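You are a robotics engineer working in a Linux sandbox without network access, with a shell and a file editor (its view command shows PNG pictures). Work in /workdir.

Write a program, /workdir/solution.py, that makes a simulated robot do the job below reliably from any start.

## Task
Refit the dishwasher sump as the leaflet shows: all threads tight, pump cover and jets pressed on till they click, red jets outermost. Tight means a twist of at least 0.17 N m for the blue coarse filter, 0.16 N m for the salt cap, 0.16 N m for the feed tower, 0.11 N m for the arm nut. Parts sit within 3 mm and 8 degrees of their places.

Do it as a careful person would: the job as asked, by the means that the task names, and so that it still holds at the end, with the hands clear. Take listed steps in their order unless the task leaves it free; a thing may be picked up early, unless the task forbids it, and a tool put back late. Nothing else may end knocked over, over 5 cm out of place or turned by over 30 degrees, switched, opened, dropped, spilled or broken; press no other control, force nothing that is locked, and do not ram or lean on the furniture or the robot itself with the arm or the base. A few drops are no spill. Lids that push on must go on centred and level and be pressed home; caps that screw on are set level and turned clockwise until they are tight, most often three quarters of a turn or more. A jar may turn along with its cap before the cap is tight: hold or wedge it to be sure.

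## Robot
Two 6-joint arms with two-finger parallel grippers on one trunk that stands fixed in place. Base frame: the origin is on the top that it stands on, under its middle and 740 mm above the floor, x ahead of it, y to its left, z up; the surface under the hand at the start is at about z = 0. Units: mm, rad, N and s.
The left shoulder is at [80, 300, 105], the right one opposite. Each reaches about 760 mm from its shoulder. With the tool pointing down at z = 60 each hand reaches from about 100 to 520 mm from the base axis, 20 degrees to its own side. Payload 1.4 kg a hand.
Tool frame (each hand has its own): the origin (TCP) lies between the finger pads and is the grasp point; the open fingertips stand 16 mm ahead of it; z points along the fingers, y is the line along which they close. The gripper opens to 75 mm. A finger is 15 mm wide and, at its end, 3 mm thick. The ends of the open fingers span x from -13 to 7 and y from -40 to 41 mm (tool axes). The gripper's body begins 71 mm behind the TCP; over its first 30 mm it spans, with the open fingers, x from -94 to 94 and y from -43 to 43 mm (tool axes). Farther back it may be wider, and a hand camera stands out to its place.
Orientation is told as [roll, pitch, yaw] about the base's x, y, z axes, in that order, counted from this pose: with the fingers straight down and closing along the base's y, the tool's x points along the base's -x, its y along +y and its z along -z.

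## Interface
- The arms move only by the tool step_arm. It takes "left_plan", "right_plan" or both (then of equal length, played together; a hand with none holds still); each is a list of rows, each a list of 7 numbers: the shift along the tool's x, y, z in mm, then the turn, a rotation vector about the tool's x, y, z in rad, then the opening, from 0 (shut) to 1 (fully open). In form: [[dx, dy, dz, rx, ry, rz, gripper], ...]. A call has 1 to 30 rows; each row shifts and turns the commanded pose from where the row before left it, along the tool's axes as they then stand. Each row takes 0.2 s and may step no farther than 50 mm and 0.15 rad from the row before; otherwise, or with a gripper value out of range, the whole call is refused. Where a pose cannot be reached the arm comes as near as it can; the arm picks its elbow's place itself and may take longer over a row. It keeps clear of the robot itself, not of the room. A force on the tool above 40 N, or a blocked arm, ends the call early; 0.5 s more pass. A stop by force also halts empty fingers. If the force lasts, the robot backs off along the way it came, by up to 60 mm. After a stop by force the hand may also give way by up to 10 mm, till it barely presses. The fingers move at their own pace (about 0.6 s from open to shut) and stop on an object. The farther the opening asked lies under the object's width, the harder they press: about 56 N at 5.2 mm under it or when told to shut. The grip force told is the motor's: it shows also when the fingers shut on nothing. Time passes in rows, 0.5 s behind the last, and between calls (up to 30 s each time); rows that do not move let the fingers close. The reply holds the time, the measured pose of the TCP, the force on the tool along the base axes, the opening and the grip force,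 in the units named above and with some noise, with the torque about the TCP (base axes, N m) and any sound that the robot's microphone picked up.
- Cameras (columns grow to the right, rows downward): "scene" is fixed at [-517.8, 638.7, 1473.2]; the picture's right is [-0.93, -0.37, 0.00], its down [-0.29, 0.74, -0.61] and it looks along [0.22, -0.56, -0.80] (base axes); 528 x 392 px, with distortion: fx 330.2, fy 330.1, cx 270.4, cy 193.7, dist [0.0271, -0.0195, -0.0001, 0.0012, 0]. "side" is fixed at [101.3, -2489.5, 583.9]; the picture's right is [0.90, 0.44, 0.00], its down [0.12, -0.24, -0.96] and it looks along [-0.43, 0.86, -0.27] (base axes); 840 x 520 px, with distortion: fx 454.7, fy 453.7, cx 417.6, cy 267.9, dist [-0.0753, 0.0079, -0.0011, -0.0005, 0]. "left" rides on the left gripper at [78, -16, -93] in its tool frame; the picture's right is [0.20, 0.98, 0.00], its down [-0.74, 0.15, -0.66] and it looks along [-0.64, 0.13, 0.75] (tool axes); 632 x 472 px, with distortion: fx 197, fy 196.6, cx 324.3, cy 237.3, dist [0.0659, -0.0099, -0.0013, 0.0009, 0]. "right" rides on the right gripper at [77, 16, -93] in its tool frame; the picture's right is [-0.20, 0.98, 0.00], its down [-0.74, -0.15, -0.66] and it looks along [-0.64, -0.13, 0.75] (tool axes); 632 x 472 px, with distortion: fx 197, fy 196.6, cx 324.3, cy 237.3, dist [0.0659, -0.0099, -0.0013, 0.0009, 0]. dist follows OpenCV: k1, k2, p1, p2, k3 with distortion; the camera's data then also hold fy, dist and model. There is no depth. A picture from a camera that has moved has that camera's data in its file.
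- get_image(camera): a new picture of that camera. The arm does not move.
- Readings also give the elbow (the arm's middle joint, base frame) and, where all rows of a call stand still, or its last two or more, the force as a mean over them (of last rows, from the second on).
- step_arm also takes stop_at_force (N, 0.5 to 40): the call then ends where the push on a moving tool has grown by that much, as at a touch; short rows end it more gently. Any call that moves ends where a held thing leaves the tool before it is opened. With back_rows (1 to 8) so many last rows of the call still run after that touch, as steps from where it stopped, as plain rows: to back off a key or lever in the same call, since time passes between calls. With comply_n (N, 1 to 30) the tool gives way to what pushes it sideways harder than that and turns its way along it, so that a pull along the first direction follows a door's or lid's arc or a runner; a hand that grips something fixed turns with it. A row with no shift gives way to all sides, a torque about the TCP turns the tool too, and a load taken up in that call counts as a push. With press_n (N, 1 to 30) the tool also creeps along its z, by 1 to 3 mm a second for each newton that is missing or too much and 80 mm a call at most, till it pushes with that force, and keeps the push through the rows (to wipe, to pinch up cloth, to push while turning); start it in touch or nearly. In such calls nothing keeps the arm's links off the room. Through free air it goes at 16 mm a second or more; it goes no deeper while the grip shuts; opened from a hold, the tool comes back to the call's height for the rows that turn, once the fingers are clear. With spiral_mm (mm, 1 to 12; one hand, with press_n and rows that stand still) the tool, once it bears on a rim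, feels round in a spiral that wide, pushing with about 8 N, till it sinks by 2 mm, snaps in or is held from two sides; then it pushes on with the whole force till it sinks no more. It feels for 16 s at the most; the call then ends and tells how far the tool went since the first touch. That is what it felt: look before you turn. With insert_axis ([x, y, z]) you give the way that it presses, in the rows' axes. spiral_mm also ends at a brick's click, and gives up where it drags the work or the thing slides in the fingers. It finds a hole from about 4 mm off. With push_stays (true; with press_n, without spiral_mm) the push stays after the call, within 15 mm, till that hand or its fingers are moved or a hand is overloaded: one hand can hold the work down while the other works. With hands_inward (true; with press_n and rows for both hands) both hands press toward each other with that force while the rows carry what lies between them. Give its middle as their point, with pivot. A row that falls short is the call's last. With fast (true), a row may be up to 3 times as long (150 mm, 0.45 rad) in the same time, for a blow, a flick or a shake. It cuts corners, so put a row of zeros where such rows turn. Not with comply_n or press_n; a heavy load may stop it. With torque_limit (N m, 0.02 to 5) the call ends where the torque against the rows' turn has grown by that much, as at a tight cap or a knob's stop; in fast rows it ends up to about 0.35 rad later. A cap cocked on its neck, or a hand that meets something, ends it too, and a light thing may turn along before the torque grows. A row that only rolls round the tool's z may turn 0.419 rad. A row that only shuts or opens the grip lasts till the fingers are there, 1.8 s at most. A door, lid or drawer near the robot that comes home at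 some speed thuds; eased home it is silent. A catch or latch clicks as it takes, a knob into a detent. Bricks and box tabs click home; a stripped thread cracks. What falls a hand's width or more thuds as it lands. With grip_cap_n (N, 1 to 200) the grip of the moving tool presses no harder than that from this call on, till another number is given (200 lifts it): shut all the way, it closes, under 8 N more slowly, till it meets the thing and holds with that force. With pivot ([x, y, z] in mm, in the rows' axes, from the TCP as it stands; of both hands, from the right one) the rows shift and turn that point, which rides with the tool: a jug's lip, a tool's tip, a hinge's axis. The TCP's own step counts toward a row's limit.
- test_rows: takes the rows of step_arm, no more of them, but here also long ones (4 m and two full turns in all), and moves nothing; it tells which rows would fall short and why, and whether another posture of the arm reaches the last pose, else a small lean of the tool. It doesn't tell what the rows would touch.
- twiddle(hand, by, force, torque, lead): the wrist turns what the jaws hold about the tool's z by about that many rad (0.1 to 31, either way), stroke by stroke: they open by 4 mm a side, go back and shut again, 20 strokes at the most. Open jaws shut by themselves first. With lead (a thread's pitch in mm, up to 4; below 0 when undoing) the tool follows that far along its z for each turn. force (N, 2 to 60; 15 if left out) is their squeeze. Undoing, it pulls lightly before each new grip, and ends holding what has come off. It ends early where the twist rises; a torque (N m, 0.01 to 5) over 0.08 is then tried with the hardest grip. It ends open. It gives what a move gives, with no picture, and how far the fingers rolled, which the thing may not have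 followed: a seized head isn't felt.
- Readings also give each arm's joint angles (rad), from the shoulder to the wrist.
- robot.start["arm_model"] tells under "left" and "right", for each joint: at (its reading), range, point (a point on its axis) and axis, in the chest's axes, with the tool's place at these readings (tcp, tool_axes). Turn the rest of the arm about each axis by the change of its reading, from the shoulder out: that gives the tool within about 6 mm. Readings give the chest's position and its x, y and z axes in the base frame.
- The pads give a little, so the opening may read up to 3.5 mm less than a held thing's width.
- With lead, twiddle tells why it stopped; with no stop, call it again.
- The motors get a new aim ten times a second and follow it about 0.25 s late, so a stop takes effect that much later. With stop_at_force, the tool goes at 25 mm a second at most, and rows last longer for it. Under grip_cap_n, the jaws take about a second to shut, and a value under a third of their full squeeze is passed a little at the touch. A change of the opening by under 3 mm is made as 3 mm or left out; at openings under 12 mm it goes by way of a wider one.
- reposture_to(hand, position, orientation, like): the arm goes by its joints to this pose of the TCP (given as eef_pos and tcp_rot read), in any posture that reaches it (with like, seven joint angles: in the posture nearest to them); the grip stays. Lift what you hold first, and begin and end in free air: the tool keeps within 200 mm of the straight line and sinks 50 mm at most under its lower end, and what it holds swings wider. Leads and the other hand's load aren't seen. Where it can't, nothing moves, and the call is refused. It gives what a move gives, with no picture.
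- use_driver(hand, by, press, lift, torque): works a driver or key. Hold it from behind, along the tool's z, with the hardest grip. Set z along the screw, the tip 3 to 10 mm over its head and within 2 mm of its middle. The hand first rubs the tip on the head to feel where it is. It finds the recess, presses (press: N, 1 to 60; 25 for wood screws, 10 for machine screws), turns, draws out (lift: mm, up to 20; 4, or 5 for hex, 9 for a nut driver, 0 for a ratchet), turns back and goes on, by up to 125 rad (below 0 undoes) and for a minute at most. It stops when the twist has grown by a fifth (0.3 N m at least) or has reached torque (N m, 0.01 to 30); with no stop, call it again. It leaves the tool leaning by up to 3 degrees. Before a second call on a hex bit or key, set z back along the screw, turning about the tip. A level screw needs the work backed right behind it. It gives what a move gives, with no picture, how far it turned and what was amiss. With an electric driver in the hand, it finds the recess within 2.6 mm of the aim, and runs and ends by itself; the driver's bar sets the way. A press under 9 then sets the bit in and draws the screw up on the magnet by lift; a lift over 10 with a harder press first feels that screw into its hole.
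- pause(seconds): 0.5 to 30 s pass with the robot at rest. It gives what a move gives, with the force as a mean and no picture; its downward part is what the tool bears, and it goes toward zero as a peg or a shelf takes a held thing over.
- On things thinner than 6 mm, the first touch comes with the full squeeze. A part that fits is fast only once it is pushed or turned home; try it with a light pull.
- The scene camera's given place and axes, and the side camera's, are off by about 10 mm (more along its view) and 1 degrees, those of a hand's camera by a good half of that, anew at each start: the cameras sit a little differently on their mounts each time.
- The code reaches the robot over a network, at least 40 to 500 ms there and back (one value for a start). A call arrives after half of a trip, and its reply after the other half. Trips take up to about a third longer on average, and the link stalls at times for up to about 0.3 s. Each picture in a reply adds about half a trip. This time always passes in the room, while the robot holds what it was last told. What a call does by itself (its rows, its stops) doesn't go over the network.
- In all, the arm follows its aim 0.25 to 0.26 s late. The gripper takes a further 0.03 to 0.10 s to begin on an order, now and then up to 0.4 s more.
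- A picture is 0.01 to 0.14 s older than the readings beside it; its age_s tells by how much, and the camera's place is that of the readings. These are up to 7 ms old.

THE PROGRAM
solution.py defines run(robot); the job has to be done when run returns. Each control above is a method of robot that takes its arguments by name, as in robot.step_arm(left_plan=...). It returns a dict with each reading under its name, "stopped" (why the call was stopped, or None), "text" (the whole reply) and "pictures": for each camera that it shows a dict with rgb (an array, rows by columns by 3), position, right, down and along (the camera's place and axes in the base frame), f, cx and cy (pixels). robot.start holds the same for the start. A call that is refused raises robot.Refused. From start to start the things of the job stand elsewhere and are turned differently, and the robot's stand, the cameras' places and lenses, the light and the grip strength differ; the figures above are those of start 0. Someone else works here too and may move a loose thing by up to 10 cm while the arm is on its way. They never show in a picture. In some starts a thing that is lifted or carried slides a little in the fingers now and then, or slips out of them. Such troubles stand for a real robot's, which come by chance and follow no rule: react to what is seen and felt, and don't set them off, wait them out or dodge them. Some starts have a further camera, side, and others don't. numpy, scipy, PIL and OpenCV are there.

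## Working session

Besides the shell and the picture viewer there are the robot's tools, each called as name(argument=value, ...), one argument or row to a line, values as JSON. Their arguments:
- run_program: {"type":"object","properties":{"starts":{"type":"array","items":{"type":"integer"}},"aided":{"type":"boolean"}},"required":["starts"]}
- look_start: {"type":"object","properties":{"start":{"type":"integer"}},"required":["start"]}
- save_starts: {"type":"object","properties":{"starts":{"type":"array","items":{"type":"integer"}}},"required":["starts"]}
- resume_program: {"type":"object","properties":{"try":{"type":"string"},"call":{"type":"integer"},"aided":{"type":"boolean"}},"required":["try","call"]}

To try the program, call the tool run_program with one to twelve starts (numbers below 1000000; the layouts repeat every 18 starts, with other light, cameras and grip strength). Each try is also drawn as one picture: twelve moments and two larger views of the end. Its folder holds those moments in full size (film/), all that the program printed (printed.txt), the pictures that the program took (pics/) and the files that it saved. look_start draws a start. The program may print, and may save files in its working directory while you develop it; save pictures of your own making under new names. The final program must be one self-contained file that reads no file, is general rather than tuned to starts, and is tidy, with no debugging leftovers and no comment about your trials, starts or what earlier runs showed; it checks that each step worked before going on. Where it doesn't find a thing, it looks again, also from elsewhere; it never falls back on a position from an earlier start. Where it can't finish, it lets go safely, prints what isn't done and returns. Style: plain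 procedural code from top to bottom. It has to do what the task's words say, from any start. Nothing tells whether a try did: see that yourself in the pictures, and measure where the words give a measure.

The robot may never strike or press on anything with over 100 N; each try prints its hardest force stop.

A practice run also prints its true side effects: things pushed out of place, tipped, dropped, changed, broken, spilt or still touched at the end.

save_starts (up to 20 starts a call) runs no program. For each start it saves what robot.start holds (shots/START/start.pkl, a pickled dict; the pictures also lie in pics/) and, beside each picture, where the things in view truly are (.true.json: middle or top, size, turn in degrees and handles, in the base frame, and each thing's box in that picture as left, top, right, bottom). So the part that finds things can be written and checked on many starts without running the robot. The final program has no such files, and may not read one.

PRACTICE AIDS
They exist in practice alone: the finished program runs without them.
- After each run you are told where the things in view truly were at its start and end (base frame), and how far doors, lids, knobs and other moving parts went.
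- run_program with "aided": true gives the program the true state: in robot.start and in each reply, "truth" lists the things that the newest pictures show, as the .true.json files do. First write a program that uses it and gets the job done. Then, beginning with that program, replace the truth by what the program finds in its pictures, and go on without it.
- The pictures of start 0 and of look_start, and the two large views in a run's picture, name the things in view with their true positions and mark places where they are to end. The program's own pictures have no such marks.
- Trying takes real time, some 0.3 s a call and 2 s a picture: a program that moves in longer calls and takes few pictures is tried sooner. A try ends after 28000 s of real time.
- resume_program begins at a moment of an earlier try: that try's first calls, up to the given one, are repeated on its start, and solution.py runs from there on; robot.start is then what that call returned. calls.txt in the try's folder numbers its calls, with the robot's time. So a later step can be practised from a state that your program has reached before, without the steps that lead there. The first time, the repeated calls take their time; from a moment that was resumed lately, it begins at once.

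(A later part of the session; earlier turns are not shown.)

```bash
cd /workdir; sed -n 291,540p src/i_handling.py; cat src/j_job.py
```

```text
    see_load(job, arm, view)
    if not see_support(job, part, view):
        raise Setback("the spray arm is not where it was")
    seat = seat_of(job, part)
    part.T = shifted(part.T, sight * (sight @ (before - part.T)[:3, 3]))
    misses = part.T[:3, 3] - seat.T[:3, 3] - np.linspace(0, 3, 7)[:, None] * UP
    along = misses @ sight
    doubt = np.hypot(along / 2.5, norm(misses - along[:, None] * sight) / 0.6).min()
    depth = np.clip((seat.rim - part.T[2, 3]) * sight[2] / (sight[2] ** 2 + 0.04), -6, 6) * (doubt > 3)
    note(job, "  slip", misses[0], "sight", sight * 100, "doubt", doubt, "depth", depth)
    part.T = shifted(part.T, depth * sight)
    arm.held = inverse(view.tool) @ part.T
    return doubt <= 3


def insert(job, arm):
    """Puts the load on its seat. Returns its pose there in the middle of a stroke, and the range of turn round that."""
    part = arm.load
    (P,), (cost,), (span,) = seat_costs(job, arm, part, shifted(inverse(arm.held), 2.5 * UP)[None], arm.width)
    if cost >= BARRED:
        raise Setback("it cannot be fitted as it is held")
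    R = P[:3, :3] @ turns(2, span)
    for attempt in range(4):
        seat = seat_of(job, part)
        T = frame(R, (*seat.T[:2, 3], seat.rim + 9)) @ inverse(arm.held)
        if attempt:
            glide(job, arm, shifted(true_pose(arm), (seat.rim + 7 - part.T[2, 3]) * UP), 10, down=0)
        (glide if attempt else travel)(job, arm, T)
        view = look(job, arm)
        if not (attempt and part.kind == "jet"):
            see_load(job, arm, view)
        see_support(job, part, view)
        seat = seat_of(job, part)
        P = frame(R, seat.T[:3, 3])
        T = shifted(P, (seat.rim + 3.5 - P[2, 3]) * UP) @ inverse(arm.held)
        if ease(arm, T) < 0:
            raise Setback("it has slid too far in the fingers")
        glide(job, arm, T)
        settle(job, arm, T, arm.held[:3, 3], 0.8, 5)
        note(job, "  hover", (part.T - P)[:3, 3], np.degrees(angle_between(part.T[:3, 2], UP)), "rim", seat.rim - P[2, 3], "bearing", seat.bearing - P[2, 3])
        part.seated = (slip_over if part.kind == "jet" else rub_down)(job, arm, P) or clicked(job, part)
        allow_drift(job, 0.7)
        if part.seated:
            return frame(R @ turns(2, -span), (*seat.T[:2, 3], min(part.T[2, 3], seat.bearing))), span
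    raise Setback("it does not go onto its seat")


def arc(arm, P, G, first, last):
    """Joint readings that take the grasp G round a part's axis, from one angle to another counted from its pose P."""
    return joints_to(arm, P @ frame(turns(2, np.linspace(first, last, int(abs(last - first) / 0.1) + 2)[1:])) @ G)


def stroke(job, arm, P, span):
    """Turns the load clockwise through one stroke, in small steps once it resists; tells whether it is tight."""
    part, at = arm.load, span
    while at > 0.05 - span:
        goal = at - 0.07 if part.firm else -span
        reply = follow(job, arm, arc(arm, P, inverse(arm.held), at, goal), down=4, **{} if part.firm else {"torque_limit": 0.15})
        now = turn_vector(part.T[:3, :3] @ P[:3, :3].T)[2]
        part.turned, at = part.turned + at - (now if reply["stopped"] else goal), now if reply["stopped"] else goal
        twist = arm.torque[2] + np.cross(true_pose(arm)[:3, 3] - P[:3, 3], arm.force)[2] / 1000
        note(job, "    stroke", np.degrees(part.turned), np.degrees([at, now]), "tz", twist, "F", arm.force, (part.T - P)[:3, 3], bool(reply["stopped"]))
        extra = twist - np.median(part.idle)
        part.firm = part.firm + 1 if reply["stopped"] or extra > 0.12 else 0
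        if extra > 2.3 * THREADS[part.kind][0] or part.firm > 9:
            return True
        if not part.firm:
            part.idle.append(twist)
    return False


def tighten(job, arm, P, span, G, width):
    """Screws the load down stroke by stroke; tells whether it has come up tight."""
    part, seat = arm.load, seat_of(job, arm.load)
    pitch = THREADS[part.kind][1]
    for count in range(int(((seat.bearing - seat.T[2, 3]) / pitch + 1.5) * np.pi / span)):
        if stroke(job, arm, P, span):
            return True
        follow(job, arm, [arm.q], down=1)
        P[2, 3] = max(P[2, 3] - pitch * span / np.pi, seat.T[2, 3] - 1)
        arm.load, part.T = None, P @ frame(turns(2, span))
        set_grip(job, arm, min(width + 12, 75))
        follow(job, arm, arc(arm, P, G, -span, span), 46)
        if count % 5 == 3:
            see_again(job, part, look(job, arm), 1)
            P[:3, 3] = part.T[:3, 3]
            part.T = P @ frame(turns(2, span))
        close_on(job, arm, part, G, width, 2)
    return False


def clicked(job, part):
    return part.kind in SNAPS and job.clicks > 0


def press_home(job, arm):
    """Pushes the load down harder and harder until it clicks."""
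    part, q = arm.load, arm.q
    part.presses += 1
    for force in (9, 14, 19, 24, 30):
        if not clicked(job, part):
            follow(job, arm, [q], down=force)
            note(job, "    press", force, (part.T - seat_of(job, part).T)[:3, 3], "F", arm.force, job.clicks)


def leave_seated(job, arm):
    """Lets go of the load on its seat, and makes sure that it sits there: by its click, by a look, or by two more."""
    part = arm.load
    let_go(job, arm, lambda T: shifted(T, 35 * UP))
    allow_drift(job, 1.5 if part.kind in THREADS else 0.5)
    see_on_seat(job, part, [look(job, arm)])
    if clicked(job, part):
        part.T, part.seated, part.fast = seat_of(job, part).T, True, True
    if not part.seated:
        see_on_seat(job, part, views_of(job, part, apply(seat_of(job, part).T, part.middle)) or [look(job, arm)])
    if not part.seated:
        part.fast = False
        raise Setback("it does not sit on its seat")


def seat_load(job, arm):
    """Puts the load on its seat, starts its thread or presses it home, and lets go."""
    part = arm.load
    P, span = insert(job, arm)
    part.turned, part.firm, part.idle, part.presses = 0, 0, [0.06], 0
    if part.kind in THREADS:
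        stroke(job, arm, P, span)
    elif part.kind in SNAPS and true_pose(arm)[2, 2] < -0.65:
        press_home(job, arm)
    leave_seated(job, arm)


def bring(job, part):
    """Takes a part to its seat, or to a place from which it can be taken better."""
    inspect(job, part)
    if part.seated:
        return
    move = plan(job, part, 7) or plan(job, part, 3.5)
    if move is None:
        raise Setback("no hand can take it where it lies")
    note(job, "  plan", move.arm.name, move.cost, "lean", np.degrees(np.arctan2(move.G[0, 2], -move.G[2, 2])), move.width, "joints", joints_to(move.arm, move.pick).round(2).tolist(), move.place is not None)
    arm = move.arm
    pick(job, part, move)
    if move.place is not None:
        put_down(job, arm, np.vstack([move.place[None], free_places(job, part)]))
    else:
        seat_load(job, arm)


def take_seated(job, part):
    """Grips a part on its seat in the way that suits turning or pressing it best."""
    G, widths, own = grasps_of(part, job.arms["left"])
    offers = [(arm, *seat_costs(job, arm, part, G, widths[0])) for arm in job.arms.values()]
    costs = np.array([costs + own for _, _, costs, _ in offers])
    k, g = np.unravel_index(costs.argmin(), costs.shape)
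    if costs.min() >= BARRED:
        raise Unfinished("no hand can work on the " + part.name)
    arm, P, span = offers[k][0], frame(offers[k][1][g, :3, :3], part.T[:3, 3]), offers[k][3][g]
    part.T = P @ frame(turns(2, span))
    grip(job, arm, part, part.T @ G[g], widths[g], min(widths[g] + 14, 75), shifted(part.T @ G[g], 35 * UP))
    P[:3, 3] = part.T[:3, 3]
    return arm, P, span, G[g], widths[g]


def straighten(job, part):
    """Turns the spray arm by a nipple or a jet until it lies along the sump, which then bears the push on the jets."""
    jets = {jet.nipple: jet for jet in job.parts if jet.kind == "jet" and jet.seated}
    G = grasps_of(part_of(job, "jet"), job.arms["left"])[0]
    G, offers = (SPINS[:, None] @ G[G[:, 2, 2] < -0.6][::2]).reshape(-1, 4, 4), []
    for x, share, arm in [(x, share, arm) for x in NIPPLES for share in (1, 0.5) for arm in job.arms.values()]:
        angles, width = -skew(job, part) * share * np.linspace(0, 1, 3), 15.8 if x in jets else 7.6
        T = (part.T @ frame(turns(2, angles)) @ frame(p=(x, 0, 15.7 if x in jets else 14.7)))[:, None] @ G
        costs = pose_costs(job, arm, jets.get(x), T, width + 14, shifted(T, 35 * UP)).max(0) + G[:, 2, 2]
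        offers.append((costs.min() + 9 * (1 - share) + 60 / abs(x), arm, T[0, costs.argmin()], angles[-1], width))
    cost, arm, T, angle, width = min(offers, key=lambda o: o[0])
    if cost > BARRED / 2:
        raise Setback("no hand can turn it")
    note(job, "  straighten", arm.name, cost, np.degrees(angle), T[:3, 3])
    grip(job, arm, part, T, width, width + 14, shifted(T, 35 * UP))
    before = part.T
    follow(job, arm, arc(arm, before, inverse(arm.held), 0, angle), 14, down=0)
    after, part.T = part.T, before
    move_seated(job, part, after)
    leave_seated(job, arm)


def fasten(job, part):
    """Screws or presses home a part that sits on its seat. One that stays loose is set on anew."""
    if part.kind == "spray arm":
        part.fast = abs(skew(job, part)) < 0.1
        if not part.fast:
            straighten(job, part)
    elif part.kind in THREADS:
        arm, *hold = take_seated(job, part)
        if tighten(job, arm, *hold):
            leave_seated(job, arm)
            part.fast = part.T[2, 3] < seat_of(job, part).T[2, 3] + 3 + 1.5 * part.checked
            part.firm, part.checked = 1, True
        else:
            lift(job, arm)
            seat_load(job, arm)
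    elif part.kind in SNAPS:
        arm = take_seated(job, part)[0]
        if part.presses < 4:
            press_home(job, arm)
            leave_seated(job, arm)
        else:
            lift(job, arm)
            seat_load(job, arm)
    else:
        part.fast = True


def recover(job):
    """Frees both hands after a setback; what they still hold is put down."""
    for arm in job.arms.values():
        part = arm.load
        if part and arm.width > 3 and not (part.seated or clicked(job, part)):
            for way in (lay_aside, drop_gently):
                try:
                    if arm.load and arm.width > 3:
                        way(job, arm)
                except Setback:
                    pass
        if arm.load:
            arm.load = None
            if not part.seated:
                part.score, part.T, part.places = 0., rested(job, part, part.T), []
            set_grip(job, arm, max(arm.width + 12, 30))
        if true_pose(arm)[2, 3] < 190:
            glide(job, arm, backed_off(true_pose(arm), 35), 12)


def lay_aside(job, arm):
    if arm.load.T[2, 3] < seat_of(job, arm.load).rim + 10:
        lift(job, arm)
    put_down(job, arm, np.vstack([free_places(job, arm.load), job.origin[None]]))


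def drop_gently(job, arm):
    """Lets go of the load just over the place that it came from, however it is held."""
    part = arm.load
    T = true_pose(arm)
    P = rested(job, part, shifted(part.T, apply(job.origin, part.middle) - apply(part.T, part.middle)))
    follow(job, arm, way_to(job, arm, shifted(P, 25 * UP) @ inverse(arm.held)))
    lower(job, arm, P, P[2, 3] - 8)
    let_go(job, arm, lambda T: backed_off(T, 45))
from i_handling import *

# ---------------------------------------------------------------- the job


def install(job, part):
    note(job, "PART", part.name)
    job.clicks, upset = 0, False
    for _ in range(14):
        if clicked(job, part):
            part.T, part.seated, part.fast = seat_of(job, part).T, True, True
        if part.seated and part.fast:
            return
        try:
            if upset:
                see_sump(job)
            upset = False
            (fasten if part.seated else bring)(job, part)
        except Setback as setback:
            print(part.name + ":", setback)
            note(job, "SETBACK", part.name, setback)
            recover(job)
            upset = True
    raise Unfinished("the " + part.name + " could not be fitted")


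def find_all(job):
    views = survey(job)
    for arm in job.arms.values():
        learn_grey(job, arm, views)
    find_parts(job, views, job.parts)


def fit_all(job):
    spray_arm, jets = part_of(job, "spray arm"), [part for part in job.parts if part.kind == "jet"]
    for part in job.parts:
        job.robot.keep(job)  # DEV
        if part.kind == "jet" and not part.seated:
            spray_arm.fast = abs(skew(job, spray_arm)) < 0.2
            install(job, spray_arm)
            free = [x for x in NIPPLES if (abs(x) > 100) == (part.colour == "red") and x not in [j.nipple for j in jets if j.seated]]
            part.nipple = min(free, key=lambda x: apply(spray_arm.T, x * EX)[1])
        install(job, part)
    job.robot.keep(job)  # DEV
    spray_arm.fast = False
    install(job, spray_arm)


def park(job):
    recover(job)
    for arm in job.arms.values():
        arm.opening = 75
        follow(job, arm, way_to(job, arm, rest_pose(arm)) if job.sump is not None else [joints_to(arm, rest_pose(arm))])


def run(robot):
    job = Record(robot=robot, arms={hand: new_arm(robot.start, hand) for hand in ("left", "right")},
                 parts=[new_part(*entry) for entry in PARTS], sump=None, board=None, drift=np.zeros((6, 6)), clicks=0, origin=None)
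    job = robot.resumed(job)  # DEV
    try:
        if job.sump is None: find_all(job)  # DEV
        # FINAL find_all(job)
        fit_all(job)
        print("The sump is refitted.")
    except Exception as trouble:
        note(job, "TRACE", __import__("traceback").format_exc())
        print("Stopped:", trouble)
        print("Not done:", ", ".join(part.name for part in job.parts if not (part.seated and part.fast)))
    try:
        park(job)
    except (Setback, robot.Refused) as trouble:
        print("The hands are not parked:", trouble)
```

```bash
cd /workdir; cat dev/harness.py; cat tmp/resume.txt; cat dev/n1.py dev/n5.py dev/sn.py; tail -120 runs/017_start25/log.txt | cut -c1-220
```

```text
from dbg import *
import j_job, traceback, resource
from j_job import *
TN={'impeller':'pump impeller','coarse filter':'blue coarse filter','bearing ring':'yellow bearing ring'}
def fmt(x):
    if isinstance(x,(float,np.floating)): return '%.2f'%x
    if isinstance(x,np.ndarray): return '['+' '.join('%.1f'%v for v in x.ravel())+']'
    if isinstance(x,(list,tuple)): return '('+' '.join(map(fmt,x))+')'
    return str(x)
class Logger(Spy):
    def __init__(s,robot): Spy.__init__(s,robot); s.k=0; s.last=[]; s.t0=time.time(); s.cur='x'; os.makedirs('snaps',exist_ok=True)
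    def note_truth(s,r):
        if r.get('truth'):
            s.last=r['truth']
            for t in s.last:
                if t['name']=='dishwasher sump': s.sump=t
    def note(s,*a):
        if isinstance(a[0],str) and a[0]=='PART': s.cur=a[1].replace(' ','_'); a=a+('call',s.n,'t',s.t,'wall',time.time()-s.t0,'cpu',time.process_time(),'MB',resource.getrusage(0).ru_maxrss//1024)
        s.say(*map(fmt,a))
        if a[0]=='SETBACK':
            s.sb=s.__dict__.get('sb',0)+1
            if s.sb>10: raise SystemError('too many setbacks')
        if time.time()-s.t0>5400 and a[0]=='SETBACK': raise SystemError('too long')
    def snap(s,job,view,part,T,label):
        s.k+=1; im=overlay(view,[(part.shape,T)],apply(T,part.middle),max(70,3.2*min(part.size,100)),220)
        cv2.putText(im,'%d %s p%d'%(s.k,label,s.pics),(3,12),0,0.4,(0,0,0),3); cv2.putText(im,'%d %s p%d'%(s.k,label,s.pics),(3,12),0,0.4,(255,255,0),1)
        cv2.imwrite('snaps/%03d_%s.jpg'%(s.k,s.cur),im[...,::-1])
        if s.last and hasattr(s,'sump') and s.__dict__.get('sump'):
            su=s.sump; S=frame(turns(2,np.radians((su['yaw']+180)%180-90)),[*su['centre'][:2],0]); mine=apply(S@inverse(job.sump),apply(T,part.middle))
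            ts=[t for t in s.last if t['name']==TN.get(part.name,part.name)]
            if ts:
                t=min(ts,key=lambda t:norm(t['centre']-mine)); s.say('      #%d p%d %s: mine-true'%(s.k,s.pics,label),fmt(mine-t['centre']),'true',t['centre'],'tilt',t.get('tilt'),'yaw',t['yaw'],t.get('foot_top_z'))
                return
        s.say('      #%d p%d %s'%(s.k,s.pics,label))
    def keep(s,job):
        d=dict(job.__dict__); d.pop('robot'); pickle.dump(Record(**d),open(f'job{s.n}.pkl','wb')); s.say('KEEP',s.n)
    def resumed(s,job):
        if s.start['t']==0: return job
        w=open('/workdir/tmp/resume.txt').read().split('\n'); f,n=w[0].split(); job=pickle.load(open(f,'rb')); job.robot=s; s.n=int(n)
        for p in job.parts:
            for k,v in new_part(*PARTS[0]).__dict__.items(): p.__dict__.setdefault(k,v)
        exec('\n'.join(w[1:]),globals(),dict(job=job,start=s.start)); return job
    def __getattr__(s,m):
        if m in ('sump',): raise AttributeError(m)
        return Spy.__getattr__(s,m)
def run(robot):
    L=Logger(robot)
    try: j_job.run(L)
    except Exception: L.say(traceback.format_exc()); print(traceback.format_exc()[-500:])
    L.note('PART','end')
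/workdir/runs/015_start25/job568.pkl 717
for arm in job.arms.values(): take_readings(arm,start); arm.aim=arm.q; arm.aim_checks=0; arm.opening=arm.width
nut=part_of(job,'nut'); nut.T=seat_of(job,nut).T; nut.seated=nut.fast=True
job.__dict__.setdefault('origin',None); allow_drift(job,1.5)
see_on_seat(job,nut,[look(job,job.arms['left'])]); nut.seated=True
from harness import *
import json
job=pickle.load(open('/workdir/runs/016_start25/job774.pkl','rb')); job.robot=None
NOM={'left':frame(Rotation.from_matrix(np.array([[.2,.98,0],[-.74,.15,-.66],[-.64,.13,.75]]).T).as_matrix(),(78,-16,-93)),
     'right':frame(Rotation.from_matrix(np.array([[-.2,.98,0],[-.74,-.15,-.66],[-.64,-.13,.75]]).T).as_matrix(),(77,16,-93))}
def load(n,job,run='016_start25',width=15):
    hand=n.split('_')[1]; d=json.load(open(f'/workdir/runs/{run}/pics/{n}.json'))
    d['rgb']=cv2.imread(f'/workdir/runs/{run}/pics/{n}.png')[...,::-1]; arm=job.arms[hand]
    C=frame(Rotation.from_matrix(np.array([d[k] for k in ('right','down','along')]).T).as_matrix(),d['position'])
    arm.q=joints_for(arm.base,C@inverse(NOM[hand])); arm.width=width
    v=make_view(d,np.eye(4)); place_view(arm,v); return v,arm
if __name__=='__main__':
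  sa=part_of(job,'spray arm'); ims=[]
  for n,w in [('773_left',75),('775_left',20),('782_left',20),('818_right',15),('830_right',27),('845_left',15),('859_left',27),('861_left',75),('864_left',75),('866_left',75),('868_left',75),('905_left',15),('917_left',27)]:
    v,arm=load(n,job,width=w)
    f=fit([v],SUMP,job.sump,[5,5,5,.02,.02,.02],bodies(job),16,(8,4))
    v.T=job.sump@inverse(f.T)@v.T; v.blockers=[(v.blockers[0][0],job.sump@inverse(f.T)@v.tool)]
    others=mounted(job,sa)
    best=max((fit([v],sa.shape,sa.T@frame(turns(2,a)),[4,4,4,.02,.02,.1],others,reaches=(12,6,3),seed=s) for a in (0,.25) for s in range(3)),key=lambda f:f.score)
    out=[]
    for x in NIPPLES:
        T=best.T@frame(p=(x,0,0)); s=unit(T[:3,3]-v.T[:3,3]); u=unit(np.cross(s,UP)); w_=np.cross(u,s); A=np.array([u,w_,s]).T
        g=fit([v],[stud(3.8,15.7,24.5)],T,belief(T,20*UP,[3,3,.1,.001,.001,.001],A),others,reaches=(4,3))
        if g.count and g.score>.5: out.append('%d: %s %.2f/%d d%d'%(x,fmt(((g.T-T)[:3,3]@A)[:2]),g.score,g.count,norm(T[:3,3]-v.T[:3,3]))); ims.append(overlay(v,[(sa.shape,best.T)],apply(T,20*UP),40,200))
    print(n,'sump %.2f/%d'%(f.score,f.count),'arm %.2f/%d'%(best.score,best.count),fmt(best.T[:3,3]-apply(job.sump,(*TOWER_SEAT,106))),*out,sep=' | ')
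  sheet(ims[:28],7)
from n1 import *
import c_vision
exec(open('n4.py').read().split("sa=part_of(job,'spray arm')")[1].split("data=[]")[0])
data=pickle.load(open('/workdir/tmp/sa_data.pkl','rb'))
def profiles(g):
    def ep(view,uv,n,reach):
        s=np.arange(-reach-1,reach+1.01,0.5); grid=(uv[:,None]+s[:,None]*n[:,None]).astype(np.float32)
        if not hasattr(view,'lin') or view.g!=g: view.lin=cv2.GaussianBlur(((view.rgb.astype(np.float32)+40*(g<2))/255)**g,(0,0),.6); view.g=g
        t=cv2.remap(view.lin,grid[...,0],grid[...,1],cv2.INTER_LINEAR,borderMode=cv2.BORDER_REPLICATE)
        return norm((t[:,2:]-t[:,:-2])/(g*(t.mean(1,keepdims=True)+.03*(g>2))))
    return ep
def score(p,ds):
    sh=arm_shape(p); return np.mean([fit([v],sh,T,[3,3,3,.02,.02,.1],o,reaches=()).score for v,T,o,_ in ds])
g=float(sys.argv[1])
if g: c_vision.edge_profiles=profiles(g)
for hand in ('left','right'):
    ds=[d for d in data if d[3]==hand][:7]; p=dict(P0); best=score(p,ds); b0=best
    for step in (.4,.2,.1):
        for k in p:
            if k=='n2': continue
            xs=np.array([-1,0,1])*step*(4 if k[0]=='x' else 2 if k=='w2' else 1)*1.5
            ys=[score({**p,k:p[k]+x},ds) for x in xs]; c=np.polyfit(xs,ys,2)
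            p[k]+=np.clip(-c[1]/2/c[0],xs[0],xs[2]) if c[0]<0 else xs[np.argmax(ys)]
        for d in ds: d[1]=fit([d[0]],arm_shape(p),d[1],[3,3,3,.02,.02,.1],d[2],reaches=()).T
    print(g,hand,'%.3f %.3f'%(b0,score(p,ds)),{k:round(float(x),2) for k,x in p.items()},flush=True)
import sys,glob,cv2,numpy as np
# sn.py run cols start:first-last ...
run=sys.argv[1]; cols=int(sys.argv[2]); ims=[]
for a in sys.argv[3:]:
    s,rs=a.split(':')
    for r in rs.split(','):
        lo,hi=(r.split('-')*2)[:2]
        for k in range(int(lo),int(hi)+1):
            for f in glob.glob(f'/workdir/runs/{run}_start{s}/snaps/{k:03d}_*'):
                im=cv2.imread(f); cv2.putText(im,s,(3,im.shape[0]-5),0,0.45,(0,0,255),1); ims.append(im)
H,W=ims[0].shape[:2]; o=np.zeros(((len(ims)+cols-1)//cols*H,cols*W,3),np.uint8)
for k,i in enumerate(ims): o[k//cols*H:k//cols*H+H,k%cols*W:k%cols*W+W]=i
cv2.imwrite('/workdir/tmp/a.png',o)
    lower 1.00 [-0.4 0.0 1.1] F [0.4 -0.5 0.8]
    wiggle 1.20 [-6.3 -1.3 -7.5] F [1.2 1.6 4.5]
  load [0.8 -0.1 -1.1 0.0 0.5 0.0] 0.72 49 y 0.27
      #149 p119 load 0.72: mine-true [-1.6 -0.9 -1.7] true [419.0, -66.0, 125.0] tilt 9 yaw -32.0 [114.0, 136.0]
  support [0.2 0.9 -1.4 0.1 0.1 -13.6] 0.41 228 18
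      #150 p119 support 0.41: mine-true [0.3 1.5 -2.1] true [422.0, 59.0, 119.0] tilt 4 yaw -91.0 [97.0, 142.0]
  slip [23.2 -4.3 -6.1] sight [82.5 52.6 -20.9] doubt 28.08 depth -6.00
    sump 0 79 0.62 [0.1 0.2 -0.6]
  support [0.8 0.2 0.3 -1.6 0.3 1.6] 0.44 195 18
      #151 p120 support 0.44: mine-true [1.0 0.2 -0.5] true [422.0, 60.0, 119.0] tilt 3 yaw -101.0 [100.0, 139.0]
  hover [-4.4 -2.1 7.5] 1.48 rim 8.80 bearing 2.50
    lower 1.00 [3.1 -2.0 4.7] F [-0.7 -0.3 -0.1]
    wiggle 1.20 [-4.4 -3.3 -8.2] F [2.1 1.7 1.3]
  load [0.1 -0.1 0.0 0.4 1.1 -0.5] 0.84 45 y 0.48
      #152 p121 load 0.84: mine-true [-4.8 -1.7 0.3] true [400.0, -64.0, 126.0] tilt 4 yaw -32.0 [116.0, 136.0]
  support [0.8 -1.5 -1.6 1.0 -0.3 -3.8] 0.45 203 18
      #153 p121 support 0.45: mine-true [0.8 -1.1 -2.3] true [422.0, 59.0, 119.0] tilt 3 yaw -100.0 [98.0, 140.0]
  slip [4.0 -2.7 -0.6] sight [82.6 52.1 -21.4] doubt 7.48 depth -6.00
    sump 0 71 0.57 [0.1 0.2 -0.6]
  support [0.5 1.1 0.8 -1.4 0.3 9.2] 0.42 234 18
      #154 p122 support 0.42: mine-true [0.6 1.1 0.1] true [422.0, 60.0, 119.0] tilt 3 yaw -99.0 [98.0, 140.0]
  hover [1.9 1.6 15.9] 0.84 rim 8.80 bearing 2.50
    lower 8.86 [0.4 1.3 11.1] F [-0.4 -0.6 -1.0]
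    lower 1.86 [1.0 1.2 3.5] F [-0.1 0.9 0.9]
    lower 1.00 [0.7 1.6 3.6] F [0.1 -0.5 1.6]
    wiggle 1.20 [-4.0 -0.3 -1.8] F [1.0 1.2 5.3]
  load [0.4 0.4 1.1 -0.2 2.4 0.4] 0.70 45 y 1.28
      #155 p123 load 0.70: mine-true [-9.8 -2.9 -1.2] true [417.0, -60.0, 133.0] tilt 4 yaw -32.0 [123.0, 142.0]
  support [-0.0 0.8 1.1 -0.1 0.0 -2.6] 0.39 201 18
      #156 p123 support 0.39: mine-true [0.1 1.4 0.3] true [422.0, 59.0, 119.0] tilt 4 yaw -91.0 [97.0, 142.0]
  slip [1.8 0.1 -0.0] sight [82.8 53.2 -17.6] doubt 1.66 depth -0.00
    sump 0 38 0.66 [0.1 0.2 -0.6]
  support [-0.2 0.9 -0.1 -0.0 -0.1 7.5] 0.47 229 18
      #157 p124 support 0.47: mine-true [-0.2 0.6 -0.8] true [422.0, 60.0, 119.0] tilt 0 yaw -91.0 [106.0, 131.0]
  on seat snug [-0.1 0.2 -0.4] 0.45 free [0.5 1.7 -0.8] 18.66 0.59 62 miss 1.28
      #158 p124 seat 0.59: mine-true [3.6 -14.5 -0.6] true [420.0, -48.0, 130.0] tilt 90 yaw 14.0 [121.0, 139.0]
    sump 0 35 0.73 [0.1 0.2 -0.6]
    sump 0 71 0.75 [0.1 0.2 -0.6]
  support [-1.6 0.1 -0.1 -0.0 -0.4 -0.4] 0.47 194 18
      #159 p126 support 0.47: mine-true [-1.6 -0.3 -0.8] true [422.0, 60.0, 119.0] tilt 0 yaw -91.0 [106.0, 131.0]
  on seat snug [0.8 -0.6 -1.6] 0.38 free [1.8 2.1 -4.4] 1.86 0.44 114 miss 1.00
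      #160 p126 seat 0.38: mine-true [-1.2 -18.3 -0.9] true [420.0, -48.0, 130.0] tilt 90 yaw 14.0 [121.0, 139.0]
SETBACK red jet it does not sit on its seat
    sump 0 76 0.69 [0.1 0.2 -0.6]
    sump 0 85 0.68 [-1.2 -2.1 -0.2]
  support [1.9 1.1 0.1 -0.1 0.1 -0.0] 0.52 207 18
      #161 p128 support 0.52: mine-true [2.1 0.7 -0.6] true [422.0, 60.0, 119.0] tilt 0 yaw -91.0 [106.0, 131.0]
    sump 0 9 0.89 [-1.2 -2.1 -0.2]
    sump 0 37 0.64 [-1.2 -2.1 -0.2]
  support [0.9 2.9 0.0 0.1 -0.3 -0.5] 0.40 117 18
      #162 p130 support 0.40: mine-true [1.0 2.5 -0.7] true [422.0, 60.0, 119.0] tilt 0 yaw -91.0 [106.0, 131.0]
  on seat snug [1.0 -0.2 4.8] 0.32 free [-0.5 -4.3 6.9] 5.99 0.34 139 miss 1.64
      #163 p130 seat 0.32: mine-true [0.4 -15.1 5.3] true [420.0, -48.0, 130.0] tilt 90 yaw 14.0 [121.0, 139.0]
  inspect [423.4 -62.4 129.4] right ((0.12 [496.6 -54.4 42.1] 18.74) (0.12 [496.5 -57.9 40.2] 29.63) (0.07 [526.1 -68.3 19.0] 26.95) (0.04 [508.7 -62.1 43.3] 28.53))
      #164 p130 inspect 0.12: mine-true [77.4 -5.5 -87.9] true [420.0, -48.0, 130.0] tilt 90 yaw 14.0 [121.0, 139.0]
      #165 p130 inspect 0.12: mine-true [77.4 -5.5 -87.9] true [420.0, -48.0, 130.0] tilt 90 yaw 14.0 [121.0, 139.0]
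    sump 0 88 0.68 [-0.3 -1.8 -0.2]
    sump 0 93 0.62 [-0.3 -1.7 -0.3]
  inspect [455.0 -105.7 19.9] right ()
      #166 p132 inspect 0.00: mine-true [34.5 -56.5 -101.1] true [420.0, -48.0, 130.0] tilt 90 yaw 14.0 [121.0, 139.0]
      #167 p132 inspect 0.00: mine-true [34.5 -56.5 -101.1] true [420.0, -48.0, 130.0] tilt 90 yaw 14.0 [121.0, 139.0]
    sump 0 0 0.00 [-0.3 -1.7 -0.3]
    sump 0 8 0.68 [-0.3 -1.7 -0.3]
  inspect [409.2 -378.0 13.1] right ()
      #168 p134 inspect 0.00: mine-true [-4.4 1.7 13.1] true [410.0, -378.0, 9.0] tilt 134 yaw -36.0 [-4.0, 22.0]
      #169 p134 inspect 0.00: mine-true [-4.4 1.7 13.1] true [410.0, -378.0, 9.0] tilt 134 yaw -36.0 [-4.0, 22.0]
    sump 0 49 0.53 [-0.3 -1.7 -0.3]
    sump 0 95 0.55 [-0.1 -1.1 -0.4]
    sump 0 94 0.48 [-0.1 -0.9 -0.5]
    sump 0 87 0.46 [0.0 -0.8 -0.5]
    sump 0 25 0.53 [0.0 -0.8 -0.5]
    sump 0 0 0.00 [0.0 -0.8 -0.5]
    sump 0 22 0.55 [0.0 -0.8 -0.5]
    sump 0 87 0.67 [0.1 -0.6 -0.5]
    sump 0 75 0.63 [0.1 -0.6 -0.5]
    sump 0 55 0.58 [0.1 -0.6 -0.5]
    sump 0 0 0.00 [0.1 -0.6 -0.5]
    sump 0 0 0.00 [0.1 -0.6 -0.5]
    sump 0 44 0.51 [0.1 -0.6 -0.5]
    sump 0 94 0.55 [0.1 -0.5 -0.5]
    sump 0 90 0.45 [0.1 -0.5 -0.5]
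    sump 0 88 0.46 [0.1 -0.5 -0.5]
    sump 0 25 0.50 [0.1 -0.5 -0.5]
    sump 0 0 0.00 [0.1 -0.5 -0.5]
    sump 0 21 0.55 [0.1 -0.5 -0.5]
    sump 0 85 0.66 [0.2 -0.5 -0.5]
    sump 0 81 0.64 [0.3 -0.4 -0.5]
    sump 0 54 0.57 [0.3 -0.4 -0.5]
    sump 0 0 0.00 [0.3 -0.4 -0.5]
    sump 0 0 0.00 [0.3 -0.4 -0.5]
    sump 0 47 0.57 [0.3 -0.4 -0.5]
    sump 0 100 0.50 [0.2 -0.4 -0.5]
    sump 0 94 0.48 [0.2 -0.4 -0.5]
    sump 0 87 0.44 [0.2 -0.4 -0.5]
    sump 0 25 0.47 [0.2 -0.4 -0.5]
    sump 0 0 0.00 [0.2 -0.4 -0.5]
    sump 0 22 0.55 [0.2 -0.4 -0.5]
    sump 0 87 0.67 [0.2 -0.4 -0.5]
    sump 0 76 0.65 [0.2 -0.4 -0.5]
    sump 0 55 0.57 [0.2 -0.4 -0.5]
    sump 0 0 0.00 [0.2 -0.4 -0.5]
    sump 0 0 0.00 [0.2 -0.4 -0.5]
TRACE Traceback (most recent call last):
  File "/workdir/src/j_job.py", line 63, in run
    fit_all(job)
    ~~~~~~~^^^^^
  File "/workdir/src/j_job.py", line 43, in fit_all
    install(job, part)
    ~~~~~~~^^^^^^^^^^^
  File "/workdir/src/j_job.py", line 18, in install
    (fasten if part.seated else bring)(job, part)
    ~~~~~~~~~~~~~~~~~~~~~~~~~~~~~~~~~~^^^^^^^^^^^
  File "/workdir/src/i_handling.py", line 425, in bring
    inspect(job, part)
    ~~~~~~~^^^^^^^^^^^
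  File "/workdir/src/i_handling.py", line 63, in inspect
    raise Unfinished("the " + part.name + " was not found")
d_robot.Unfinished: the red jet was not found

PART end call 1310 t 1979.20 wall 1882.40 cpu 139.70 MB 239
```

```bash
cd /workdir; grep -n "PART" runs/017_start25/log.txt; awk '/PART red jet/{f=1} f' runs/017_start25/log.txt | head -50 | cut -c1-220; python dev/sn.py 017 6 25:140-163
```

```text
7:PART flat sieve call 718 t 1212.30 wall 3.18 cpu 1.44 MB 100
9:PART salt strainer call 718 t 1212.30 wall 3.19 cpu 1.44 MB 100
11:PART impeller call 718 t 1212.30 wall 3.19 cpu 1.44 MB 100
13:PART fine filter call 718 t 1212.30 wall 3.19 cpu 1.45 MB 100
15:PART pump cover call 718 t 1212.30 wall 3.20 cpu 1.45 MB 100
17:PART salt cap call 718 t 1212.30 wall 3.20 cpu 1.45 MB 100
19:PART coarse filter call 718 t 1212.30 wall 3.20 cpu 1.45 MB 100
21:PART feed tower call 718 t 1212.30 wall 3.21 cpu 1.46 MB 100
23:PART bearing ring call 718 t 1212.30 wall 3.21 cpu 1.46 MB 100
25:PART spray arm call 718 t 1212.30 wall 3.21 cpu 1.46 MB 100
27:PART arm nut call 718 t 1212.30 wall 3.22 cpu 1.46 MB 100
29:PART spray arm call 718 t 1212.30 wall 3.22 cpu 1.47 MB 100
40:PART green jet call 727 t 1224.70 wall 30.64 cpu 3.60 MB 131
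81:PART spray arm call 757 t 1262.50 wall 128.61 cpu 10.53 MB 145
82:PART green jet call 757 t 1262.50 wall 128.61 cpu 10.53 MB 145
557:PART spray arm call 1164 t 1784.80 wall 1479.68 cpu 105.47 MB 203
558:PART red jet call 1164 t 1784.80 wall 1479.68 cpu 105.47 MB 203
701:PART end call 1310 t 1979.20 wall 1882.40 cpu 139.70 MB 239
PART red jet call 1164 t 1784.80 wall 1479.68 cpu 105.47 MB 203
    sump 0 84 0.70 [0.2 -0.4 -0.5]
    sump 0 91 0.71 [0.1 0.2 -0.6]
  inspect [455.0 -105.7 19.9] right ((0.77 [455.0 -106.4 20.6] 0.12) (0.77 [454.9 -106.4 20.7] 0.06) (0.77 [454.9 -106.4 20.6] 0.05) (0.77 [455.0 -106.3 20.6] 0.14))
      #142 p114 inspect 0.77: mine-true [-1.1 -1.8 0.6] true [456.0, -105.0, 20.0] tilt 0 yaw 26.0 [11.0, 29.0]
      #143 p114 inspect 0.77: mine-true [-1.1 -1.8 0.6] true [456.0, -105.0, 20.0] tilt 0 yaw 26.0 [11.0, 29.0]
  plan right 3.08 lean 40.00 15.80 joints (0.28 0.52 1.57 0.83 -0.70 -1.31) False
    sump 0 75 0.69 [0.1 0.2 -0.6]
  again [0.6 -1.7 -0.2] 0.71 68 0.87
      #144 p115 again 0.71: mine-true [-0.6 -3.5 0.4] true [456.0, -105.0, 20.0] tilt 0 yaw 26.0 [11.0, 29.0]
    sump 0 61 0.60 [0.1 0.2 -0.6]
  again [0.0 -1.3 0.7] 0.64 80 0.68
      #145 p116 again 0.64: mine-true [-0.5 -4.8 1.1] true [456.0, -105.0, 20.0] tilt 0 yaw 26.0 [11.0, 29.0]
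  grip right miss [-1.0 -0.1 0.3] width 14.40 15.80 F [-1.6 -0.8 -0.3]
    sump 0 59 0.73 [0.1 0.2 -0.6]
  load [0.5 -0.2 1.3 0.2 10.6 -0.1] 0.73 57 y -0.24
      #146 p117 load 0.73: mine-true [-0.6 -2.6 -0.9] true [456.0, -118.0, 56.0] tilt 1 yaw 26.0 [47.0, 65.0]
    sump 0 55 0.65 [0.1 0.2 -0.6]
  load [-1.0 0.6 1.4 -0.5 -0.1 0.5] 0.73 58 y 0.36
      #147 p118 load 0.73: mine-true [-0.2 1.2 -0.6] true [422.0, -68.0, 153.0] tilt 11 yaw -32.0 [142.0, 164.0]
  support [0.2 0.8 -0.2 -0.1 -0.2 1.9] 0.50 224 18
      #148 p118 support 0.50: mine-true [0.2 0.4 -0.9] true [422.0, 60.0, 119.0] tilt 0 yaw -89.0 [106.0, 131.0]
  hover [0.5 0.0 13.0] 0.27 rim 8.80 bearing 2.50
    lower 6.03 [-0.8 -0.2 5.6] F [1.2 -0.1 0.7]
    lower 1.00 [-0.4 0.0 1.1] F [0.4 -0.5 0.8]
    wiggle 1.20 [-6.3 -1.3 -7.5] F [1.2 1.6 4.5]
  load [0.8 -0.1 -1.1 0.0 0.5 0.0] 0.72 49 y 0.27
      #149 p119 load 0.72: mine-true [-1.6 -0.9 -1.7] true [419.0, -66.0, 125.0] tilt 9 yaw -32.0 [114.0, 136.0]
  support [0.2 0.9 -1.4 0.1 0.1 -13.6] 0.41 228 18
      #150 p119 support 0.41: mine-true [0.3 1.5 -2.1] true [422.0, 59.0, 119.0] tilt 4 yaw -91.0 [97.0, 142.0]
  slip [23.2 -4.3 -6.1] sight [82.5 52.6 -20.9] doubt 28.08 depth -6.00
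    sump 0 79 0.62 [0.1 0.2 -0.6]
  support [0.8 0.2 0.3 -1.6 0.3 1.6] 0.44 195 18
      #151 p120 support 0.44: mine-true [1.0 0.2 -0.5] true [422.0, 60.0, 119.0] tilt 3 yaw -101.0 [100.0, 139.0]
  hover [-4.4 -2.1 7.5] 1.48 rim 8.80 bearing 2.50
    lower 1.00 [3.1 -2.0 4.7] F [-0.7 -0.3 -0.1]
    wiggle 1.20 [-4.4 -3.3 -8.2] F [2.1 1.7 1.3]
  load [0.1 -0.1 0.0 0.4 1.1 -0.5] 0.84 45 y 0.48
      #152 p121 load 0.84: mine-true [-4.8 -1.7 0.3] true [400.0, -64.0, 126.0] tilt 4 yaw -32.0 [116.0, 136.0]
  support [0.8 -1.5 -1.6 1.0 -0.3 -3.8] 0.45 203 18
      #153 p121 support 0.45: mine-true [0.8 -1.1 -2.3] true [422.0, 59.0, 119.0] tilt 3 yaw -100.0 [98.0, 140.0]
  slip [4.0 -2.7 -0.6] sight [82.6 52.1 -21.4] doubt 7.48 depth -6.00
    sump 0 71 0.57 [0.1 0.2 -0.6]
  support [0.5 1.1 0.8 -1.4 0.3 9.2] 0.42 234 18
      #154 p122 support 0.42: mine-true [0.6 1.1 0.1] true [422.0, 60.0, 119.0] tilt 3 yaw -99.0 [98.0, 140.0]
  hover [1.9 1.6 15.9] 0.84 rim 8.80 bearing 2.50
    lower 8.86 [0.4 1.3 11.1] F [-0.4 -0.6 -1.0]
    lower 1.86 [1.0 1.2 3.5] F [-0.1 0.9 0.9]
    lower 1.00 [0.7 1.6 3.6] F [0.1 -0.5 1.6]
    wiggle 1.20 [-4.0 -0.3 -1.8] F [1.0 1.2 5.3]
```

View /workdir/tmp/a.png

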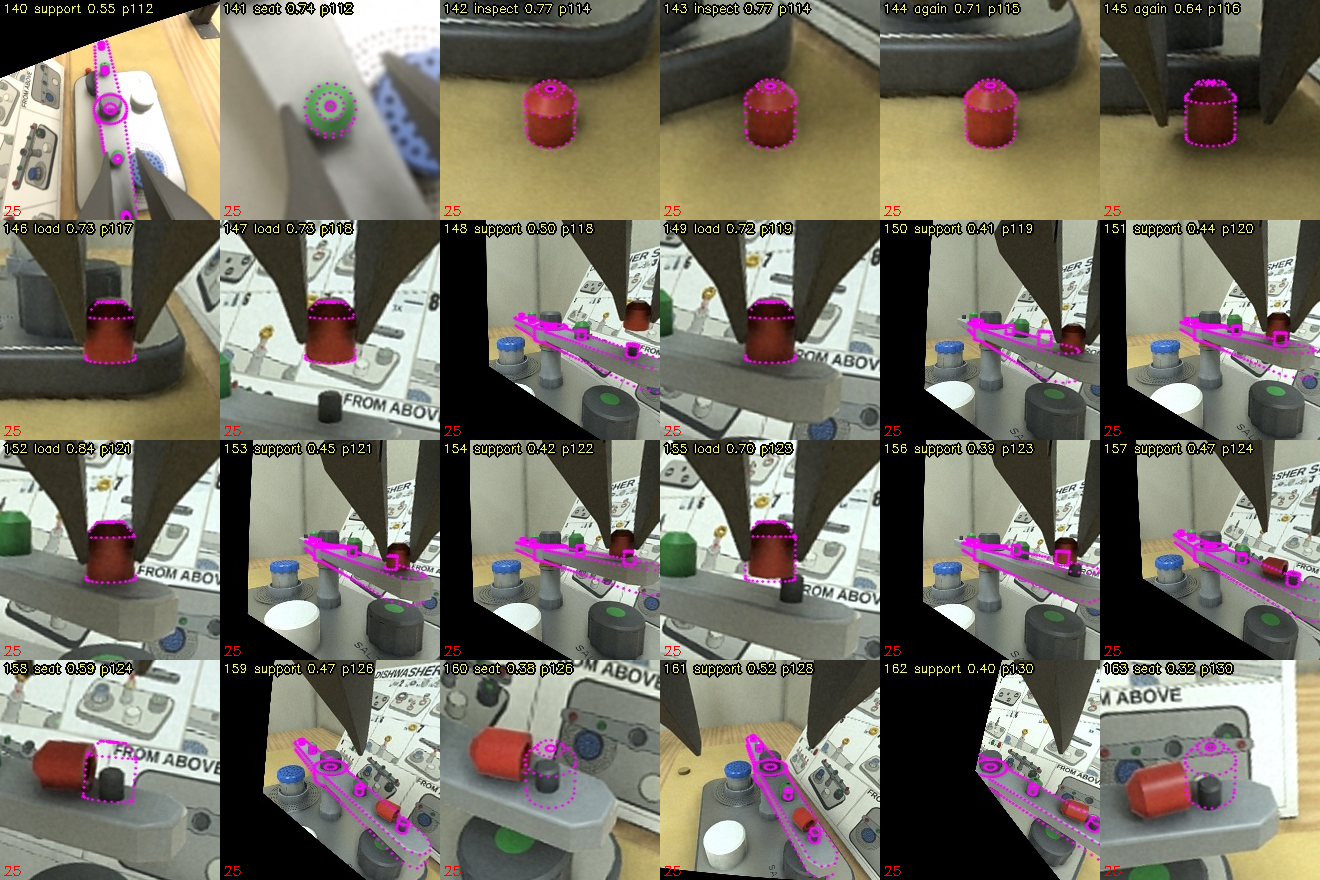

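```bash
cd /workdir; cat dev/dbg.py; for d in runs/015_*; do echo $d $(grep -c hover $d/log.txt) $(grep PART $d/log.txt | tail -2 | head -1 | cut -c1-40) $(ls $d/pics/*.png | wc -l); done; ls runs/015_start25/pics | head -20; cat dev/n4.py
```

```text
import sys; sys.path.insert(0,'/workdir/src')
from f_motion import *
import pickle,time,os
np.set_printoptions(precision=1,suppress=True,linewidth=200)
class Spy:
    """wraps robot: logs every call to log.txt"""
    def __init__(s,robot): s.r=robot; s.start=robot.start; s.Refused=robot.Refused; s.n=0; s.truth={}; s.note_truth(robot.start); s.f=open('log.txt','w'); s.pics=0; s.t=robot.start.get('t',0)
    def note_truth(s,r):
        for t in r.get('truth') or []:
            if 'tilt' in t and t['size'][0]<300: s.truth[t['name']+(str(round(t['centre'][0]/15))+','+str(round(t['centre'][1]/15)) if 'jet' in t['name'] else '')]=t
    def say(s,*a): print(*a,file=s.f,flush=True)
    def __getattr__(s,m):
        def f(**k):
            r=getattr(s.r,m)(**k); s.n+=1; s.note_truth(r); s.t=r.get('t',s.t)
            if m=='get_image': s.pics+=1
            else:
                ex=[l for l in r['text'].split('\n') if l and not l.startswith(('t:','left_','right_','chest','left joints','right joints','head'))]
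                if ex: s.say('  !',s.n,'t',s.t,' | '.join(ex))
            return r
        return f
def overlay(view,items,P,size,n=300):
    eye=view.T[:3,3]; d=np.asarray(P,float)-eye; D=norm(d); d/=D
    u=unit(np.cross(d,UP)); w=np.cross(d,u); gg=(np.mgrid[0:n,0:n]-n/2)*size/n
    uv=project(view,P+gg[1][...,None]*u+gg[0][...,None]*w).astype(np.float32)
    im=cv2.remap(view.rgb,uv[...,0],uv[...,1],cv2.INTER_CUBIC)
    for k,(s,T) in enumerate(items):
        for q in apply(T,visible_edges(view,s,T,[o for j,o in enumerate(items) if j!=k])[0])-eye:
            if q@d>10: cv2.circle(im,tuple(((np.array([q@u,q@w])/(q@d)*D*n/size+n/2)*16).astype(int).clip(-99999,99999).tolist()),13,(255,0,255),-1,cv2.LINE_AA,4)
    return im
def sheet(ims,cols,name='/workdir/tmp/a.png',labels=None):
    H=max(i.shape[0] for i in ims);W=max(i.shape[1] for i in ims); o=np.zeros(((len(ims)+cols-1)//cols*H,cols*W,3),np.uint8)
    for k,i in enumerate(ims):
        i=np.ascontiguousarray(i).copy()
        if labels: cv2.putText(i,str(labels[k]),(4,14),0,0.45,(0,0,0),3); cv2.putText(i,str(labels[k]),(4,14),0,0.45,(255,255,0),1)
        o[k//cols*H:k//cols*H+i.shape[0],k%cols*W:k%cols*W+i.shape[1]]=i
    cv2.imwrite(name,o[...,::-1])
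runs/015_start18 19 PART arm nut call 533 t 1090.10 wall 259 168
runs/015_start19 18 PART arm nut call 619 t 1177.20 wall 269 223
runs/015_start20 12 PART arm nut call 599 t 1115.40 wall 273 193
runs/015_start22 23 PART arm nut call 605 t 966.80 wall 2542 220
runs/015_start23 3 PART fine filter call 154 t 254.10 wall 122
runs/015_start25 13 PART arm nut call 568 t 893.30 wall 2381 163
runs/015_start26 26 PART arm nut call 433 t 730.80 wall 2057 173
runs/015_start29 3 PART fine filter call 100 t 154.00 wall 219
runs/015_start31 7 PART coarse filter call 329 t 653.90 wal 151
runs/015_start32 18 PART arm nut call 522 t 891.90 wall 2344 258
runs/015_start34 14 PART arm nut call 671 t 1273.30 wall 287 213
runs/015_start35 11 PART spray arm call 582 t 1040.90 wall 2 179
000_left.json
000_left.png
000_right.json
000_right.png
000_scene.json
000_scene.png
000_side.json
000_side.png
002_left.json
002_left.png
004_left.json
004_left.png
007_left.json
007_left.png
009_left.json
009_left.png
012_left.json
012_left.png
014_left.json
014_left.png
from n1 import *
import glob,c_vision
job=pickle.load(open('/workdir/runs/017_start25/job757.pkl','rb')); job.robot=None
names=sorted([os.path.basename(f)[:-4] for f in glob.glob('/workdir/runs/017_start25/pics/*.png')],key=lambda n:int(n.split('_')[0]))
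names=[n for n in names if int(n.split('_')[0])>717]
L=open('/workdir/runs/017_start25/log.txt').read().split('\n')
sa=part_of(job,'spray arm')
def arm_shape(p):
    W=np.array([(12,-p['w0']),(p['x1'],-p['w1']),(p['x2'],-p['w2']),(p['x2'],p['w2']),(p['x1'],p['w1']),(12,p['w0'])])
    return [lathe([(8.2,0),(p['hr'],0),(p['hr'],p['ht']),(8.2,p['ht']),(8.2,0)],smooth=[4]),prism(W,p['wb'],p['wt'],[0,1]),prism(-W,p['wb'],p['wt'],[0,1])]+[stud(p['nr'],p['wt'],p['nt'],x) for x in (-p['n2'],-p['n1'],p['n1'],p['n2'])]
P0=dict(w0=17.8,x1=140,w1=11.6,x2=148,w2=5.5,hr=23.1,ht=18.2,wb=3.8,wt=15.7,nr=3.8,nt=24.5,n1=68.2,n2=125.4)
data=[]
for l in L:
    m=re.search(r'p(\d+) support.*true \[4.*119.0\] tilt 0 yaw (\S+)',l)
    if m:
        v,arm=load(names[int(m[1])-1],job,'017_start25',20)
        T0=frame(turns(2,np.radians(float(m[2]))),apply(job.sump,(*TOWER_SEAT,106))); others=mounted(job,sa)
        if arm.name=='left' and sum(d[3]=='left' for d in data)>=10: continue
        f=max([fit([v],arm_shape(P0),T0,[3,3,3,.02,.02,.1],others,reaches=r,seed=s) for r in ((8,4),(16,8,4)) for s in range(1)],key=lambda f:f.score)
        print(m[1],arm.name,'%.2f'%f.score,f.count,fmt(difference(f.T,T0)*(1,1,1,57,57,57)))
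        if f.score>.45: data.append([v,f.T,others,arm.name])
pickle.dump(data,open('/workdir/tmp/sa_data.pkl','wb'))
```

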